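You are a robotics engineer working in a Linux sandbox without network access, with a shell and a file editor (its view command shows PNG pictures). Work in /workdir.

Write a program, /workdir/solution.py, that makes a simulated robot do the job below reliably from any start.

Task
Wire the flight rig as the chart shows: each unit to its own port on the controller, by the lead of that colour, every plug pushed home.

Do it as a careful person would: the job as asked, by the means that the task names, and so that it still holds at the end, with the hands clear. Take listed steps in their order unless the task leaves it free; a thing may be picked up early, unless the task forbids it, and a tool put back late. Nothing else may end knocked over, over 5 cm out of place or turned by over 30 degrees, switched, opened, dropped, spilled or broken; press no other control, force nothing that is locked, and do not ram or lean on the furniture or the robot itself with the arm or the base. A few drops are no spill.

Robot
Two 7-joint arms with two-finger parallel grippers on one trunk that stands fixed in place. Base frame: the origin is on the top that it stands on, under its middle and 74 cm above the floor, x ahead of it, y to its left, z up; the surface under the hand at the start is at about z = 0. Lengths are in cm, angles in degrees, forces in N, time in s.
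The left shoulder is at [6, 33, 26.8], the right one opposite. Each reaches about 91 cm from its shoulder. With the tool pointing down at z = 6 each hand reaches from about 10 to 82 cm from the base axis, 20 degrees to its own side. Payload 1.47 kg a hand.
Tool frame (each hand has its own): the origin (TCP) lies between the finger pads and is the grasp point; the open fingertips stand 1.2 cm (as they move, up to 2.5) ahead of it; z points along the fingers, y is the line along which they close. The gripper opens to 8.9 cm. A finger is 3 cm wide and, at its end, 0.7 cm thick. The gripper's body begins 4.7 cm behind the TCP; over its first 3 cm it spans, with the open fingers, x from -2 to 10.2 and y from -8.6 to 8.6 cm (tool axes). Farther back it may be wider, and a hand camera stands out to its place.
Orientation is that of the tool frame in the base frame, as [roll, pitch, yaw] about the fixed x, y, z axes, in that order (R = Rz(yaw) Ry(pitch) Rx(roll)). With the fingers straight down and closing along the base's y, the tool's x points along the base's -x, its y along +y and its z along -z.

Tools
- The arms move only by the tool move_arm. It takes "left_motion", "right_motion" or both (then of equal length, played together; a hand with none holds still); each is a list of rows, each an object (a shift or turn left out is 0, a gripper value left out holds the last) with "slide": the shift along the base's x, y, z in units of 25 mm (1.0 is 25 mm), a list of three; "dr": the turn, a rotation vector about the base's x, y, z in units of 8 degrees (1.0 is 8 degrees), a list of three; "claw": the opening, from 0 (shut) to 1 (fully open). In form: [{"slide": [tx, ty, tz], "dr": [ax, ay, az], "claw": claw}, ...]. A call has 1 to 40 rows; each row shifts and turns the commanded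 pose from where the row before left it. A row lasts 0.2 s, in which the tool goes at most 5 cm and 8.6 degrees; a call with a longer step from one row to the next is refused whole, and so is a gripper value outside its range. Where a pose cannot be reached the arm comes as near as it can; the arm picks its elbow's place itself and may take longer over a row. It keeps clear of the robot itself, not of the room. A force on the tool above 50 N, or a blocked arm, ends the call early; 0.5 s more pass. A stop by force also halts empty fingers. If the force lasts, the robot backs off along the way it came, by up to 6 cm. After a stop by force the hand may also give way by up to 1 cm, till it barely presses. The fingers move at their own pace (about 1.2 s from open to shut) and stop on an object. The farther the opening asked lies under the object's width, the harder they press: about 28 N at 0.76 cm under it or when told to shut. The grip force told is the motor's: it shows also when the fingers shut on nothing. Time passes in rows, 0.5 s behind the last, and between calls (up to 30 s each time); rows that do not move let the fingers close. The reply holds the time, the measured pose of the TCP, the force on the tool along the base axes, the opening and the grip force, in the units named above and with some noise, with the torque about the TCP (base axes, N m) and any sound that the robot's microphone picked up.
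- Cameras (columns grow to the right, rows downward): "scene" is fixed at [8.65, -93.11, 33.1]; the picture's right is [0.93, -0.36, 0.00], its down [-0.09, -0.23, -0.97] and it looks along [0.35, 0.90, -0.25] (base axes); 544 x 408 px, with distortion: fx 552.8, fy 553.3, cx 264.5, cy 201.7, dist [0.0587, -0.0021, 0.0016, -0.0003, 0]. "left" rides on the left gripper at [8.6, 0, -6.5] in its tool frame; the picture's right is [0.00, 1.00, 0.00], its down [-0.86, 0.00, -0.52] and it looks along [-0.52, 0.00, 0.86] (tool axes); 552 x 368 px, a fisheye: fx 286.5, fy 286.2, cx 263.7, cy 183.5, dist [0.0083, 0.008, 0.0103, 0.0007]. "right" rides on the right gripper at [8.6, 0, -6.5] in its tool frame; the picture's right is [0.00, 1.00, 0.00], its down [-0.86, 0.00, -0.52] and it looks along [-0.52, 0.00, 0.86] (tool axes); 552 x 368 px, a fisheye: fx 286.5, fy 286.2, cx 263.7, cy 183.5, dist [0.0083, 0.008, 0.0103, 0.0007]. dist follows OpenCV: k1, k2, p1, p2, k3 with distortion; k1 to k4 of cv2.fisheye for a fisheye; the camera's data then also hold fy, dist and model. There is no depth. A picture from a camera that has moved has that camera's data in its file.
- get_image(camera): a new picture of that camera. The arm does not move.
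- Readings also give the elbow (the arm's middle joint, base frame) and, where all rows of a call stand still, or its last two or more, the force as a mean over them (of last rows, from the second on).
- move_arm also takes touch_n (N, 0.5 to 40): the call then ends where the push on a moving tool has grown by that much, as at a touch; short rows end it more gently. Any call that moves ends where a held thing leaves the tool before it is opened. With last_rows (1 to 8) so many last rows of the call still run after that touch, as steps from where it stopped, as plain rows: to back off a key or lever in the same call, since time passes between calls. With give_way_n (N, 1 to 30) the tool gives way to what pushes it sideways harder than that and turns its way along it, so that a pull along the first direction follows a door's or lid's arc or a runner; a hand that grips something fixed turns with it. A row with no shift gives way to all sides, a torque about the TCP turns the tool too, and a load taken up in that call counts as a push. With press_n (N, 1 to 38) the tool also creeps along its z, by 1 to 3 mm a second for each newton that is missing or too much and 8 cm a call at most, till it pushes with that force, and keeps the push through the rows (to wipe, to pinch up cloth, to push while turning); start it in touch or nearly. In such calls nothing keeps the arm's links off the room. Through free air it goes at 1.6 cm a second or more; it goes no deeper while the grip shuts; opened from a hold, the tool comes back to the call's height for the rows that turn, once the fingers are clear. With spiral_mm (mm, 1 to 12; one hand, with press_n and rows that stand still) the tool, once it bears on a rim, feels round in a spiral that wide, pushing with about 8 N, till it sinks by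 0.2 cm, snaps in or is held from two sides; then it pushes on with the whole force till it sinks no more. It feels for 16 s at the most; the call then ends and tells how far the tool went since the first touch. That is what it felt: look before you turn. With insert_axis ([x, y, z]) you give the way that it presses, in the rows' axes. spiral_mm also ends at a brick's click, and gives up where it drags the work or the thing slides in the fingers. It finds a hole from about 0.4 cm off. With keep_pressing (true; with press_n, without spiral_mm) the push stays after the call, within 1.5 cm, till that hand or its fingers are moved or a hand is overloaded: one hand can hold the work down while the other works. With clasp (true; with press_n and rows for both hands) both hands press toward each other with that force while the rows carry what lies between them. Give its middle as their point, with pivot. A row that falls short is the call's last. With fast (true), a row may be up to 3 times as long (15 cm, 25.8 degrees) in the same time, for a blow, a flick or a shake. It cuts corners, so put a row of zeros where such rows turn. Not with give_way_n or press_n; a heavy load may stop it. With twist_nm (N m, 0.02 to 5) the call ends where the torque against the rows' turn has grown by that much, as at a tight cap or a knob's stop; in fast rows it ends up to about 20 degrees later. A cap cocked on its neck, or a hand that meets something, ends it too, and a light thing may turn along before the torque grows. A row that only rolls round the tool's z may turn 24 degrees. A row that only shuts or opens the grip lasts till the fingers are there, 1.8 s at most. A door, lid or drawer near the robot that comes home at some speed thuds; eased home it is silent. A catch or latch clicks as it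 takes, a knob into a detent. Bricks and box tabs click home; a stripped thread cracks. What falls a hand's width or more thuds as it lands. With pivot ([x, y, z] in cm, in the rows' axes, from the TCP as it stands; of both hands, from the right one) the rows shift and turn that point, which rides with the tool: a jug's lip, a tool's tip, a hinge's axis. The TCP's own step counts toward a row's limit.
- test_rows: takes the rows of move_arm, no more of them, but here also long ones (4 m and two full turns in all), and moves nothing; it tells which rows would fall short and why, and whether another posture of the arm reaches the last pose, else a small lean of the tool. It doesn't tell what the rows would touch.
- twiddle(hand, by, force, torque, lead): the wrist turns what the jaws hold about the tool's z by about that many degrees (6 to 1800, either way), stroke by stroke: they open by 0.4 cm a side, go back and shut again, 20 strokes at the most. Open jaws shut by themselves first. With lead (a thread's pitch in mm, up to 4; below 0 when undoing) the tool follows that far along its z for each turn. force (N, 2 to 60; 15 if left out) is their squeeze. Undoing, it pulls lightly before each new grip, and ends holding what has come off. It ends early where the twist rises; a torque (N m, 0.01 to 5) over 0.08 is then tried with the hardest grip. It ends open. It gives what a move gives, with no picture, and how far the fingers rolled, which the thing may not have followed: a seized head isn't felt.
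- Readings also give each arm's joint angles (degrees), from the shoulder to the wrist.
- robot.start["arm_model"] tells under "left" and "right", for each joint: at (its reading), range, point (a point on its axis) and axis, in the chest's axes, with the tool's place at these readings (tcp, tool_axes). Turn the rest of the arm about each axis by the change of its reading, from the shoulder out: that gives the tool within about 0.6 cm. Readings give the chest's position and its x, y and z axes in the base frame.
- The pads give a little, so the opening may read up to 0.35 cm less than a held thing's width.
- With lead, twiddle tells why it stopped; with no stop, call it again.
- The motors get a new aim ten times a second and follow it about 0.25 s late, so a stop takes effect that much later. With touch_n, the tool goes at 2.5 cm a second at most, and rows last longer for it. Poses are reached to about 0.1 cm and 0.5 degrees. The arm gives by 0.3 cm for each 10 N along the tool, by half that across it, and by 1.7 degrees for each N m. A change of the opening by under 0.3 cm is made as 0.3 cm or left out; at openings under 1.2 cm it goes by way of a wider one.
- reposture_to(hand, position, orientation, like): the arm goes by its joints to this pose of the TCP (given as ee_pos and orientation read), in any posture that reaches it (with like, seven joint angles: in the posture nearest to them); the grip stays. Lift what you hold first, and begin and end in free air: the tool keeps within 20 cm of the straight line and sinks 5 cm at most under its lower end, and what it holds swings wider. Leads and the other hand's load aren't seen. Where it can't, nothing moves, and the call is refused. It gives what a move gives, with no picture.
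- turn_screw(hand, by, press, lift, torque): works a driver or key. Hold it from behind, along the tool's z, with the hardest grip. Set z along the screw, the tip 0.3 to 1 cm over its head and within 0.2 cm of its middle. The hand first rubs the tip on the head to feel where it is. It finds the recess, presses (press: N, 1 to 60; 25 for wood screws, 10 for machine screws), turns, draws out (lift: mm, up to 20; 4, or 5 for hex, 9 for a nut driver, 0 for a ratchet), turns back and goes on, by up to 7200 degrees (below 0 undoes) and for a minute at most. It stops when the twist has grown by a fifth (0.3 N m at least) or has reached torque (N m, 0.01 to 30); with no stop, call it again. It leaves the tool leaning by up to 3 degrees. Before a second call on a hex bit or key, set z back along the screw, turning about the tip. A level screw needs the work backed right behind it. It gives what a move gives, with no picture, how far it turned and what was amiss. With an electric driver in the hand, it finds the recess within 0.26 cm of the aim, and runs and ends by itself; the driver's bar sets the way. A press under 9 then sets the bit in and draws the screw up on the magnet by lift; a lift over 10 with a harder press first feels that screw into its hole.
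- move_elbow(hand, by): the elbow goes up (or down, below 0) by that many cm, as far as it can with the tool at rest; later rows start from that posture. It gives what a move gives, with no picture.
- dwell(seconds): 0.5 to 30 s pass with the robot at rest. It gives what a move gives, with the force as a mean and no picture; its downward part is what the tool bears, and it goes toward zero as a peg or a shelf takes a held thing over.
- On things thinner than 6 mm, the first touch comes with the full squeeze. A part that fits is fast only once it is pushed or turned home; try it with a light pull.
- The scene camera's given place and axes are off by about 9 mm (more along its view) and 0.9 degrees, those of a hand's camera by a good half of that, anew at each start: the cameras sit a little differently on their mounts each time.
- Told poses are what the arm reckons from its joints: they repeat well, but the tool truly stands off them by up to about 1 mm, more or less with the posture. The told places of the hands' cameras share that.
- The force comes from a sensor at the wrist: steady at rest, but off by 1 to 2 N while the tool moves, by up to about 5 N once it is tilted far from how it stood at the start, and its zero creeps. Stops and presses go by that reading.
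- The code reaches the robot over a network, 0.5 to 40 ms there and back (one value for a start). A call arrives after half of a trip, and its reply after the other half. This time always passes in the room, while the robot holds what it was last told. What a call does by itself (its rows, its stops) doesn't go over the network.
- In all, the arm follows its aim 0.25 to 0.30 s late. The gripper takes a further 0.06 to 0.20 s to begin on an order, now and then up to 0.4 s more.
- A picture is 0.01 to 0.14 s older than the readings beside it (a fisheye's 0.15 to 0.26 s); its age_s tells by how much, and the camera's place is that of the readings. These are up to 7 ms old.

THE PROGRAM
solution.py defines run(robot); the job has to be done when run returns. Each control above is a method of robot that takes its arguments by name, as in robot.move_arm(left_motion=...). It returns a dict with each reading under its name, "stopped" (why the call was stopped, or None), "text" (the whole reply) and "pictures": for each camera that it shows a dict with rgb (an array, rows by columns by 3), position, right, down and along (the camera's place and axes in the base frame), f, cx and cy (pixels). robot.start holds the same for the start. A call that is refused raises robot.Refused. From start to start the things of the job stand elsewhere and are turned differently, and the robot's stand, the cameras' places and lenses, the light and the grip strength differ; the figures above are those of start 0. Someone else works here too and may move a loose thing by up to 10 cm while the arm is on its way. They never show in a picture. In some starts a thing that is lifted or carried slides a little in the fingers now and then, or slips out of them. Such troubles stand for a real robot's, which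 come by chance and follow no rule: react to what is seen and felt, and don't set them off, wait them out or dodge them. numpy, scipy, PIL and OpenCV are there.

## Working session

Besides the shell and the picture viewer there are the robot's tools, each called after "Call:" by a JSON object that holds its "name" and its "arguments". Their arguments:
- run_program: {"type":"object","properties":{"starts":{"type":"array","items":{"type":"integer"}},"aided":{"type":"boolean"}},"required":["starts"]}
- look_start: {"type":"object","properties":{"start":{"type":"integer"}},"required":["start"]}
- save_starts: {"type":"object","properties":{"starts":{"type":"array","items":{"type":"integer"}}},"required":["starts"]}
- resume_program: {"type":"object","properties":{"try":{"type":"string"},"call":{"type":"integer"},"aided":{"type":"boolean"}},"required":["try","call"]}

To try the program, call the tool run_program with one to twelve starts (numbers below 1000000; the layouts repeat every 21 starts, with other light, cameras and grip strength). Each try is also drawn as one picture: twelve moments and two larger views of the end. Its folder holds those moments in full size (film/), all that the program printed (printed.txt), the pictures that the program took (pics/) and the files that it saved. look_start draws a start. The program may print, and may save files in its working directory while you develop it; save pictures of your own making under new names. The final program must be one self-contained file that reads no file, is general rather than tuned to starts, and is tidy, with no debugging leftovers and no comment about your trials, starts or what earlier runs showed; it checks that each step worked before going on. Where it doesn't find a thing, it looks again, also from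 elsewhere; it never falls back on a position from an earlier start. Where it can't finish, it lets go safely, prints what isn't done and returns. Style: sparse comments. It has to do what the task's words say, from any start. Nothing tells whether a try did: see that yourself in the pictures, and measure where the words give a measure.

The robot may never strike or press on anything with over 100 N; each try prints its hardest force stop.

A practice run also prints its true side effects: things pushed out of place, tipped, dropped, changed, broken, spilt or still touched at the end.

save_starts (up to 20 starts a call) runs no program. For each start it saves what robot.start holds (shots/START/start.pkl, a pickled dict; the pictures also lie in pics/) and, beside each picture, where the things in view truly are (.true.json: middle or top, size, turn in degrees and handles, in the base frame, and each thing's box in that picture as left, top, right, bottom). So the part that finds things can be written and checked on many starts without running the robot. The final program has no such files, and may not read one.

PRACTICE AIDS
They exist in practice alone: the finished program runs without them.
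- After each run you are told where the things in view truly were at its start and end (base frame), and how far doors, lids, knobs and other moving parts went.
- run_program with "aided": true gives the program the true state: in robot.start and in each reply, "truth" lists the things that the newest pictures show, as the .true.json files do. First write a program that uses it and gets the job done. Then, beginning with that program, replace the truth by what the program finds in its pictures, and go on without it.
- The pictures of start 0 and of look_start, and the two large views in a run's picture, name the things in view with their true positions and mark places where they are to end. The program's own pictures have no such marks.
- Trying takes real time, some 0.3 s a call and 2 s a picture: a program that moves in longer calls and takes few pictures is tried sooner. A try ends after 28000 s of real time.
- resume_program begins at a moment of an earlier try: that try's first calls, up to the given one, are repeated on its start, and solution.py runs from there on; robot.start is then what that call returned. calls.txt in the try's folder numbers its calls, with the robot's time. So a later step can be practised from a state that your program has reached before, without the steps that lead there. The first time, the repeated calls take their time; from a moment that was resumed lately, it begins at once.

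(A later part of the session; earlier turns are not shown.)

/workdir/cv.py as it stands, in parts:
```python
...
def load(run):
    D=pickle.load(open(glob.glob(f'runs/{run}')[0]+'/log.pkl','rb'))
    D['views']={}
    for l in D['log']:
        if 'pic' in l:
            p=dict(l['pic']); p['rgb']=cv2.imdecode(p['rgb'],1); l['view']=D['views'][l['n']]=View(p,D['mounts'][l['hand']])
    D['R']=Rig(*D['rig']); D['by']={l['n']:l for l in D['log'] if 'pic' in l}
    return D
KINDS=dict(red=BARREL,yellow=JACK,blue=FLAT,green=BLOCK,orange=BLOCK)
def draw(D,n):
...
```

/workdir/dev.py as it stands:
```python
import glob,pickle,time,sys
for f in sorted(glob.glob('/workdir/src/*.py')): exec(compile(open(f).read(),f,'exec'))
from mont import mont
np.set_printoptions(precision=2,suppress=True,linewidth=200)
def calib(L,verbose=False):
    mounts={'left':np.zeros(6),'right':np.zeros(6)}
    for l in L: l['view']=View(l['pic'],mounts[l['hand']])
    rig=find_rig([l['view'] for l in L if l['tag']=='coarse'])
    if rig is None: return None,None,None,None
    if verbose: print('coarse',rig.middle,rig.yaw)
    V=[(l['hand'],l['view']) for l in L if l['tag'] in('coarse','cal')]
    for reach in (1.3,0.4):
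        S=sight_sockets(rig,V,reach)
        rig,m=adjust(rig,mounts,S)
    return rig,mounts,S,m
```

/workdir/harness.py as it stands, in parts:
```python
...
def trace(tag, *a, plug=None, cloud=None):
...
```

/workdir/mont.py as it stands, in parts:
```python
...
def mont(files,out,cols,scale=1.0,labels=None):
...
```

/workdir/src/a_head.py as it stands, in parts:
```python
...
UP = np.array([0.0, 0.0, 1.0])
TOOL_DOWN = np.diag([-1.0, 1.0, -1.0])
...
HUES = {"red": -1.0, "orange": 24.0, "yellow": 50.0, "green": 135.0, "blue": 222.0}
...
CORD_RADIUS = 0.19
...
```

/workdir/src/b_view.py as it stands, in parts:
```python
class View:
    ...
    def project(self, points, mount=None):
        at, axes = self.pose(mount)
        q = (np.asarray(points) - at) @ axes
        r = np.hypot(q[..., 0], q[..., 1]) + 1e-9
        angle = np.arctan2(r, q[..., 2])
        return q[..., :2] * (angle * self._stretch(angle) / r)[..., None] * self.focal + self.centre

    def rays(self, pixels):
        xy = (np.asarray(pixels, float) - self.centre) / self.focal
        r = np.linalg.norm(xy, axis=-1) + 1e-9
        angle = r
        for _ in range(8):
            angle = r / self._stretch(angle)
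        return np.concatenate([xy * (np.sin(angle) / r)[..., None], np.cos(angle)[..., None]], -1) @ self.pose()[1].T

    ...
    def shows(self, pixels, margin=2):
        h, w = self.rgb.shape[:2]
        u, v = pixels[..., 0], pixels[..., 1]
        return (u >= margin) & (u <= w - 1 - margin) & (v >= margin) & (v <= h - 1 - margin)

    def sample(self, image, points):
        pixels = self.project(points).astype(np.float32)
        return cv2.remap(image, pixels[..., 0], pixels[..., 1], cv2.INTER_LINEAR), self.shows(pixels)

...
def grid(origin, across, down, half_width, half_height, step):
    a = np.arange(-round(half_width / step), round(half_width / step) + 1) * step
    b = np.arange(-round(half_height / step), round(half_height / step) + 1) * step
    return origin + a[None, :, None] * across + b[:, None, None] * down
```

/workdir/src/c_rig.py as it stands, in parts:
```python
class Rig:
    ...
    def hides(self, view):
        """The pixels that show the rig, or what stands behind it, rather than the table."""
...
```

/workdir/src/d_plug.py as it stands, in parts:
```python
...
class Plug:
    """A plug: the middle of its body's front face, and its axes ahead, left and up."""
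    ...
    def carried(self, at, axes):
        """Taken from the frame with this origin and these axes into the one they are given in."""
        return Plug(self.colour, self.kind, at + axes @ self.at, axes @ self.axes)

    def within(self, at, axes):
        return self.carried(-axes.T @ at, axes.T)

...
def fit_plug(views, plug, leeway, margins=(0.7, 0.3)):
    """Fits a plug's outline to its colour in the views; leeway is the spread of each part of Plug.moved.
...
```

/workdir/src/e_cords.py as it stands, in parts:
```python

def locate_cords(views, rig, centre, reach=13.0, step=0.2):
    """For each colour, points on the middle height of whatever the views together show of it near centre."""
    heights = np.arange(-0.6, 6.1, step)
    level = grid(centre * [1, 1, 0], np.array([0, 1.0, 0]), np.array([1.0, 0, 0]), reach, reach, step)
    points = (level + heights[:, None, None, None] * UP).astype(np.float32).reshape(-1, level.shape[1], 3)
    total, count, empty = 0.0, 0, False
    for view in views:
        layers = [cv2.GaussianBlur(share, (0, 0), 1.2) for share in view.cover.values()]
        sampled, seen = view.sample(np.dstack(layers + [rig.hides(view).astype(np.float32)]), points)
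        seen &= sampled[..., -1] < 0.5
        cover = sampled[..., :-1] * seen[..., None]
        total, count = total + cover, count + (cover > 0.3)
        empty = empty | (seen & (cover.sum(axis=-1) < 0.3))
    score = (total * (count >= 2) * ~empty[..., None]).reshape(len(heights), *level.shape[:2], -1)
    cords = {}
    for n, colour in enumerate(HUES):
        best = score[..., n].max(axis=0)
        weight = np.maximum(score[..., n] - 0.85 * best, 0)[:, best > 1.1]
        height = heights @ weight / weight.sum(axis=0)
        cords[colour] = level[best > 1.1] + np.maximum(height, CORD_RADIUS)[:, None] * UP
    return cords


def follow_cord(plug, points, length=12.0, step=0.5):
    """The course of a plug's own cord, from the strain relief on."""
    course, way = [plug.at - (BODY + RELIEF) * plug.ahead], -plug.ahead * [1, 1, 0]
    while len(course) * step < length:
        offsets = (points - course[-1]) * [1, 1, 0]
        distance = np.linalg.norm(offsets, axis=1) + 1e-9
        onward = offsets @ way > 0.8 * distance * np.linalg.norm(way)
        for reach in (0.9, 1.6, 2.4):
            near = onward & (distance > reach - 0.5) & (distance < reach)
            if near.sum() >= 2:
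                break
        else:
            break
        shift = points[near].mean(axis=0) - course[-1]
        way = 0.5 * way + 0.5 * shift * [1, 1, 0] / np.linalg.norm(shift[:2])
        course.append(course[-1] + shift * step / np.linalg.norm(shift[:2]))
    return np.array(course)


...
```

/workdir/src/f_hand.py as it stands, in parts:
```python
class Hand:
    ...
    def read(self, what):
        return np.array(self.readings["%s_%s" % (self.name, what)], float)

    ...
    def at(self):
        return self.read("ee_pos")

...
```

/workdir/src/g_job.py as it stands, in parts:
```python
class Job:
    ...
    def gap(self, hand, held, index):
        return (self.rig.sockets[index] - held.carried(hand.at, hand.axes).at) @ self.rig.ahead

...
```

View /workdir/v/a.png

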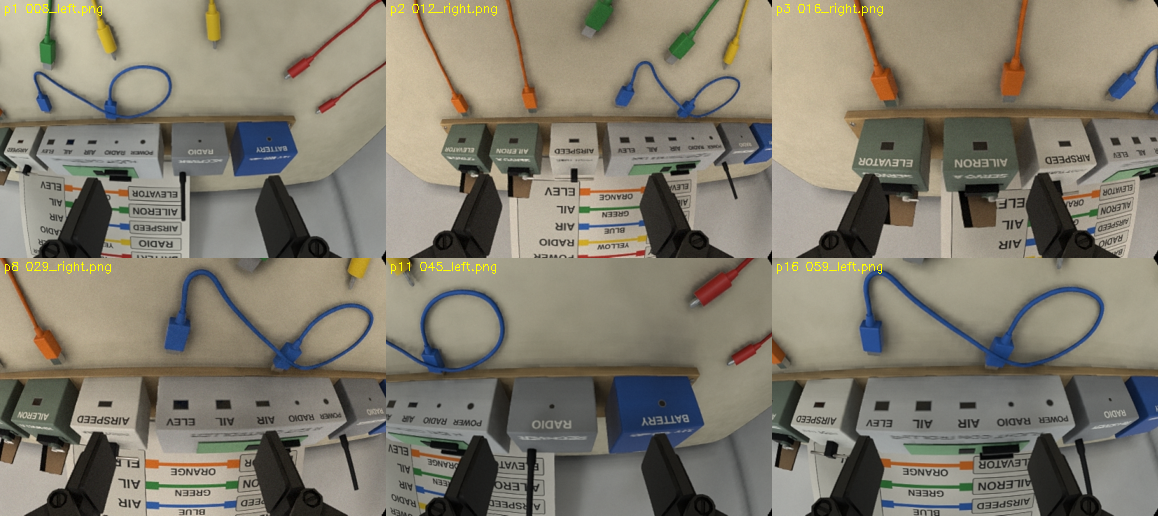

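```bash
cd /workdir && cp -r src src_v1 && python3 - <<'E'
s=open('src/e_cords.py').read()
a=s.index('def locate_cords'); b=s.index('def follow_cord')
new='''def locate_cords(views, rig, centre, reach=13.0, step=0.2):
    """For each colour, points on the middle height of whatever the views together show of it near centre."""
    heights = np.arange(-0.6, 7.1, step)
    level = grid(centre * [1, 1, 0], np.array([0, 1.0, 0]), np.array([1.0, 0, 0]), reach, reach, step)
    points = (level + heights[:, None, None, None] * UP).astype(np.float32)
    total, count, empty = 0.0, 0, False
    for view in views:
        layers = [cv2.GaussianBlur(share, (0, 0), 1.2) for share in view.cover.values()]
        sampled, seen = view.sample(np.dstack(layers + [rig.hides(view).astype(np.float32)]),
                                    points.reshape(-1, level.shape[1], 3))
        seen &= sampled[..., -1] < 0.5
        cover = sampled[..., :-1] * seen[..., None]
        total, count = total + cover, count + (cover > 0.3)
        empty = empty | (seen & (cover.sum(axis=-1) < 0.3))
    scores = (total * (count >= 2) * ~empty[..., None]).reshape(*points.shape[:3], -1)
    cords = {}
    for colour, score in zip(HUES, np.moveaxis(scores, -1, 0).copy()):
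        likely = score > 1.1
        score[likely] *= best_along_rays(views, points[likely], score[likely] - 0.06 * points[likely][:, 2])
        best = score.max(axis=0)
        labels, _ = ndimage.label(cv2.dilate((best > 1.1).astype(np.uint8), np.ones((3, 3), np.uint8)))
        kept = (best > 1.1) & (np.bincount(labels.ravel(), (best > 1.1).ravel())[labels] >= 16)
        weight = np.maximum(score - 0.85 * best, 0)[:, kept]
        cords[colour] = level[kept] + np.maximum(heights @ weight / weight.sum(axis=0), CORD_RADIUS)[:, None] * UP
    return cords


def best_along_rays(views, points, merit):
    """Which points best explain their pixel in at least two views; the others are chance crossings of rays."""
    wins = np.zeros(len(points), int)
    for view in views:
        pixels = np.rint(view.project(points)).astype(int)
        shown = view.shows(pixels)
        where = tuple(pixels[shown].T[::-1])
        best = np.zeros(view.rgb.shape[:2])
        np.maximum.at(best, where, merit[shown])
        wins[shown] += merit[shown] > best[where] - 0.15
    return wins >= 2


'''
open('src/e_cords.py','w').write(s[:a]+new+s[b:])
E
cat > cv2_.py <<'E'
"""recompute clouds for survey pictures: cv2_.py run:n,n ..."""
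from cv import *
def redraw(D,n,nv=3):
    l=[l for l in D['log'] if 'cloud' in l and l['pics']==n][0]
    (c,at,ax),course,obs=l['cloud']; plug=Plug(c,KINDS[c],at,ax)
    t=time.time(); cords=locate_cords([D['views'][k] for k in range(n-nv+1,n+1)],D['R'],plug.middle); t=time.time()-t
    l['cloud']=((c,at,ax),follow_cord(plug,cords[c]),np.concatenate(list(cords.values())))
    return draw(D,n)
if __name__=='__main__':
    ims=[];lab=[]
    for a in sys.argv[1:]:
        run,ns=a.split(':'); D=load(run)
        for n in ns.split(','): ims.append(redraw(D,int(n))); lab.append(f'{run} p{n}')
    mont(ims,'v/a.png',2,1.0,lab)
E
python3 cv2_.py 012_start7:81,85 012_start11:56,68 012_start5:49,76 012_start3:41,94
```

```text
(no output)
```

View /workdir/v/a.png

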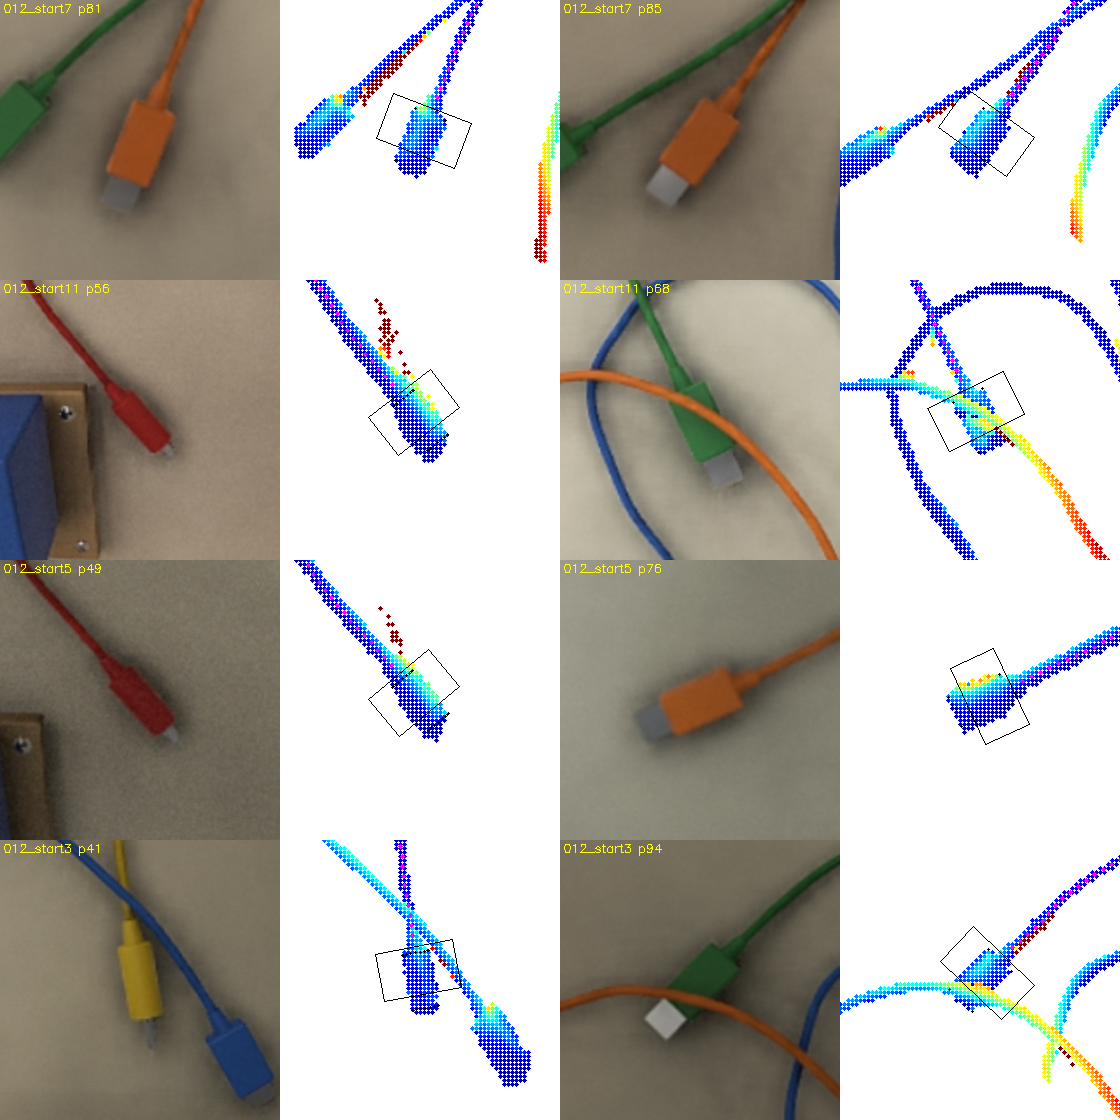

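```bash
cd /workdir && cat > t10.py <<'E'
from cv import *
import re
def truth_of(l,colour,near):
    T=[t for t in l['truth'] if t['name']==colour+' plug']
    return min(T,key=lambda t:np.linalg.norm(np.array(t['centre'])-near))
rows=[]
for run in sorted(glob.glob('runs/012_*')):
    D=load(run.split('/')[1]); L=open(run+'/trace.txt').read().splitlines()
    for i,l in enumerate(L):
        if ' survey ' in l: colour=l.split()[3]
        if ' grip ' in l and i+1<len(L) and ' held ' in L[i+1]:
            n=int(re.search(r'p(\d+)\]',L[i+1]).group(1)); kind=KINDS[colour]; res=[]
            for k in (n,n+1):
                e=D['by'][k]; h=e['hand']; at=np.array(e['read'][h+'_ee_pos']); ax=Rotation.from_euler('xyz',e['read'][h+'_orientation'],degrees=True).as_matrix()
                t=truth_of(e,colour,at); c=ax.T@(np.array(t['centre'])-at)
                if k==n:
                    c0=c; ctr=at+ax@(c*[1,0,1]); A=ax@TOOL_DOWN
                    held=Plug(colour,kind,ctr-A[:,0]*(kind.tip-(3.7+kind.tip)/2),A).within(at,ax); h0=held
                    p,o=fit_plug([e['view']],held.carried(at,ax),[0.6,0.2,0,0,0,2],(0.9,0.5,0.3)); p=p.within(at,ax)
                    q,o2=fit_plug([e['view']],held.carried(at,ax),[0.6,0.2,0,0,8,2],(0.9,0.5,0.3)); q=q.within(at,ax)
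                    res+=[p.middle[0]-held.middle[0],o]; p1,q1=p,q
                else:
                    p,o=fit_plug([e['view']],p1.carried(at,ax),[0.6,0.2,0,0,0,2],(0.9,0.5,0.3)); p=p.within(at,ax)
                    q,o2=fit_plug([e['view']],q1.carried(at,ax),[0.6,0.2,0,0,8,2],(0.9,0.5,0.3)); q=q.within(at,ax)
                    res+=[p.middle[0]-p1.middle[0],o,q.middle[0]-q1.middle[0],q.pitch-q1.pitch,o2,c[0]-c0[0],c[2]-c0[2],t['tilt']-90]
            rows.append((run[9:],colour,n,res))
pickle.dump(rows,open('v/held.pkl','wb'))
R=np.array([r[3] for r in rows]); print(len(R)); print('first x err, ov | dx, ov | dx2, dpitch, ov | true dx dz tilt')
print(np.percentile(R,[0,5,50,95,100],axis=0))
for r in rows:
    x=r[3]
    if abs(x[0])>0.17 or abs(x[2])>0.12 or abs(x[5])>4 or abs(x[9])>2 or abs(x[7])>0.15: print(r[0],r[1],r[2],np.array(x))
E
time python3 t10.py
```

```text
115
first x err, ov | dx, ov | dx2, dpitch, ov | true dx dz tilt
[[ -0.3    0.57  -0.19   0.83  -1.63 -41.93   0.86  -0.13  -0.11  -3.  ]
 [ -0.17   0.81  -0.09   0.86  -0.11  -1.07   0.89  -0.09  -0.06  -1.  ]
 [ -0.03   0.91  -0.01   0.91  -0.02   1.22   0.92   0.     0.04   0.  ]
 [  0.14   0.93   0.04   0.93   0.05   3.52   0.94   0.07   0.1    1.  ]
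 [  0.2    0.93   0.21   0.93   0.28  10.62   0.95   0.1    0.3   18.  ]]
start1 yellow 30 [ 0.2   0.91 -0.07  0.9  -0.08  0.99  0.91  0.07  0.09  0.  ]
start1 red 73 [ 0.02  0.93 -0.14  0.91 -0.07  2.03  0.92  0.    0.03  1.  ]
start10 red 85 [-0.06  0.9  -0.    0.89 -0.13 -9.07  0.89  0.04 -0.07 -1.  ]
start12 green 80 [-0.12  0.89  0.01  0.84  0.05  0.41  0.88 -0.   -0.01 -3.  ]
start12 red 95 [-0.18  0.9  -0.02  0.91 -0.03  2.87  0.92 -0.08 -0.08  0.  ]
start13 yellow 43 [-0.04  0.9  -0.04  0.9  -0.06  1.02  0.92  0.05  0.02 -3.  ]
start2 blue 43 [ 0.19  0.91 -0.    0.92 -0.   -0.61  0.93  0.03  0.12  2.  ]
start2 yellow 96 [ 0.19  0.89 -0.05  0.91 -0.07  4.04  0.91  0.03  0.06  0.  ]
start3 blue 51 [-0.13  0.89  0.01  0.88  0.05  0.41  0.91  0.1  -0.01  3.  ]
start3 yellow 58 [-0.21  0.92 -0.03  0.93 -0.04  0.89  0.93  0.03  0.03  0.  ]
start3 red 66 [-0.25  0.89 -0.01  0.91 -0.01  5.02  0.92 -0.05 -0.02  0.  ]
start3 yellow 82 [-0.21  0.92 -0.1   0.92 -0.11  1.46  0.93 -0.09  0.    0.  ]
start3 red 89 [-0.3   0.89  0.06  0.92  0.1   3.25  0.92 -0.02 -0.01  0.  ]
start4 yellow 101 [-0.29  0.81  0.06  0.9  -0.03 10.62  0.9   0.07 -0.03  0.  ]
start5 red 82 [-0.01  0.91 -0.17  0.93 -0.17  1.2   0.93 -0.05 -0.11  0.  ]
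start7 red 49 [ 0.09  0.93 -0.19  0.91 -0.08  1.83  0.91 -0.03  0.    0.  ]
start7 orange 98 [-0.    0.91  0.08  0.91  0.09  0.3   0.92  0.02  0.12  3.  ]
start8 red 41 [-0.08  0.85 -0.    0.92  0.03  4.54  0.92 -0.04 -0.    0.  ]
start8 yellow 53 [-0.03  0.91  0.21  0.9   0.28 -7.56  0.92 -0.06  0.3  18.  ]
start9 green 62 [ -0.01   0.59  -0.08   0.87  -1.63 -41.93   0.89   0.06   0.01  -2.  ]
real	0m41.852s
user	0m41.305s
sys	0m0.687s
```

```bash
cd /workdir && python3 - <<'E'
import re,glob,numpy as np,collections
np.set_printoptions(precision=2,suppress=True,linewidth=200)
S=collections.defaultdict(list)
for f in sorted(glob.glob('/workdir/runs/01[12]_*/trace.txt')):
    P=[];sp=0
    for l in open(f):
        if ' survey ' in l: c=l.split()[3];P=[];sp=0
        m=re.search(r'push (\S+) \[(.*?)\] \[(.*?)\] (\w+)',l)
        if m: P.append([float(m.group(1)),*map(float,m.group(2).split()),*map(float,m.group(3).split())])
        if ' spiral ' in l: sp+=1; print(f.split('/')[-2],c,l[:14],P[-1], l[-200:].strip())
        if ' seat ' in l:
            P=np.array(P); F=-P[:,1]
            g=lambda t:P[np.argmax(F>t),0] if (F>t).any() else np.nan
            if not sp: S[c].append([g(3),g(8),g(12),F.max(),P[-1,0],np.abs(P[:,5]).max(),np.abs(P[:,6]).max(),len(P)])
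for c,v in S.items():
    print(c,len(v),'gap@3 gap@8 gap@12 Fmax endgap dy dz n'); print(np.nanpercentile(v,[0,10,50,90,100],axis=0))
E
```

```text
012_start1 blue [c190 p47] spi [0.65, -8.2, 0.2, 0.9, 0.59, 0.07, 0.05] [c190 p47] spiral 0.0, -200.0]
012_start2 blue [c136 p36] spi [0.61, -8.5, -0.71, 0.0, 0.63, -0.01, 0.04] [c136 p36] spiral 0, -200.0]
012_start2 blue [c178 p44] spi [0.62, -8.2, 0.59, 0.4, 0.59, -0.01, -0.02] [c178 p44] spiral 80.0]
012_start7 red [c213 p50] spi [0.6, -9.2, -0.31, 1.5, 0.64, 0.04, 0.05] [c213 p50] spiral 31.8, -125.1, 128.9, -153.2, -72.7, -25.4]
012_start7 blue [c294 p65] spi [0.7, -9.3, 1.39, 1.8, 0.53, 0.05, -0.04] [c294 p65] spiral  24.1, -129.9, 127.9, -160.4, -69.3, -15.5]
blue 22 gap@3 gap@8 gap@12 Fmax endgap dy dz n
[[ 0.36  0.22  0.12 12.7  -0.39  0.03  0.02 12.  ]
 [ 0.55  0.39  0.3  13.4  -0.16  0.05  0.03 12.  ]
 [ 0.63  0.49  0.36 14.5  -0.07  0.07  0.06 13.  ]
 [ 0.74  0.56  0.42 15.19 -0.03  0.13  0.11 13.  ]
 [ 0.77  0.58  0.46 29.   -0.01  0.16  0.13 23.  ]]
yellow 30 gap@3 gap@8 gap@12 Fmax endgap dy dz n
[[ 0.77  0.24  0.13 13.   -0.35  0.03  0.03 14.  ]
 [ 0.84  0.38  0.28 13.49 -0.19  0.05  0.04 14.9 ]
 [ 0.97  0.46  0.36 14.2  -0.07  0.08  0.06 15.  ]
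 [ 1.08  0.59  0.48 14.95  0.03  0.13  0.11 17.1 ]
 [ 1.32  1.09  0.97 32.2   0.06  0.16  1.02 28.  ]]
green 28 gap@3 gap@8 gap@12 Fmax endgap dy dz n
[[ 0.73  0.34  0.27 12.2  -0.14  0.03  0.03 14.  ]
 [ 0.77  0.41  0.32 13.11 -0.12  0.05  0.03 14.  ]
 [ 0.9   0.45  0.37 14.2  -0.08  0.07  0.07 15.  ]
 [ 0.95  0.51  0.42 16.2   0.    0.12  0.12 17.  ]
 [ 0.98  0.54  0.45 22.3   0.04  0.18  0.15 19.  ]]
orange 30 gap@3 gap@8 gap@12 Fmax endgap dy dz n
[[ 0.72  0.35  0.26 12.5  -0.15  0.03  0.03 13.  ]
 [ 0.8   0.39  0.31 12.6  -0.13  0.04  0.04 13.9 ]
 [ 0.91  0.47  0.39 14.1  -0.04  0.08  0.06 15.  ]
 [ 0.96  0.56  0.44 15.31  0.07  0.13  0.12 16.  ]
 [ 0.98  0.6   0.52 18.9   0.13  0.19  0.13 18.  ]]
red 29 gap@3 gap@8 gap@12 Fmax endgap dy dz n
[[ 0.53  0.33  0.19 13.   -0.21  0.02  0.03 11.  ]
 [ 0.57  0.39  0.27 13.18 -0.15  0.04  0.03 12.  ]
 [ 0.7   0.45  0.35 13.9  -0.08  0.07  0.05 13.  ]
 [ 0.76  0.53  0.42 15.14 -0.01  0.14  0.09 13.2 ]
 [ 0.82  0.59  0.47 15.4   0.02  0.23  0.12 15.  ]]
```

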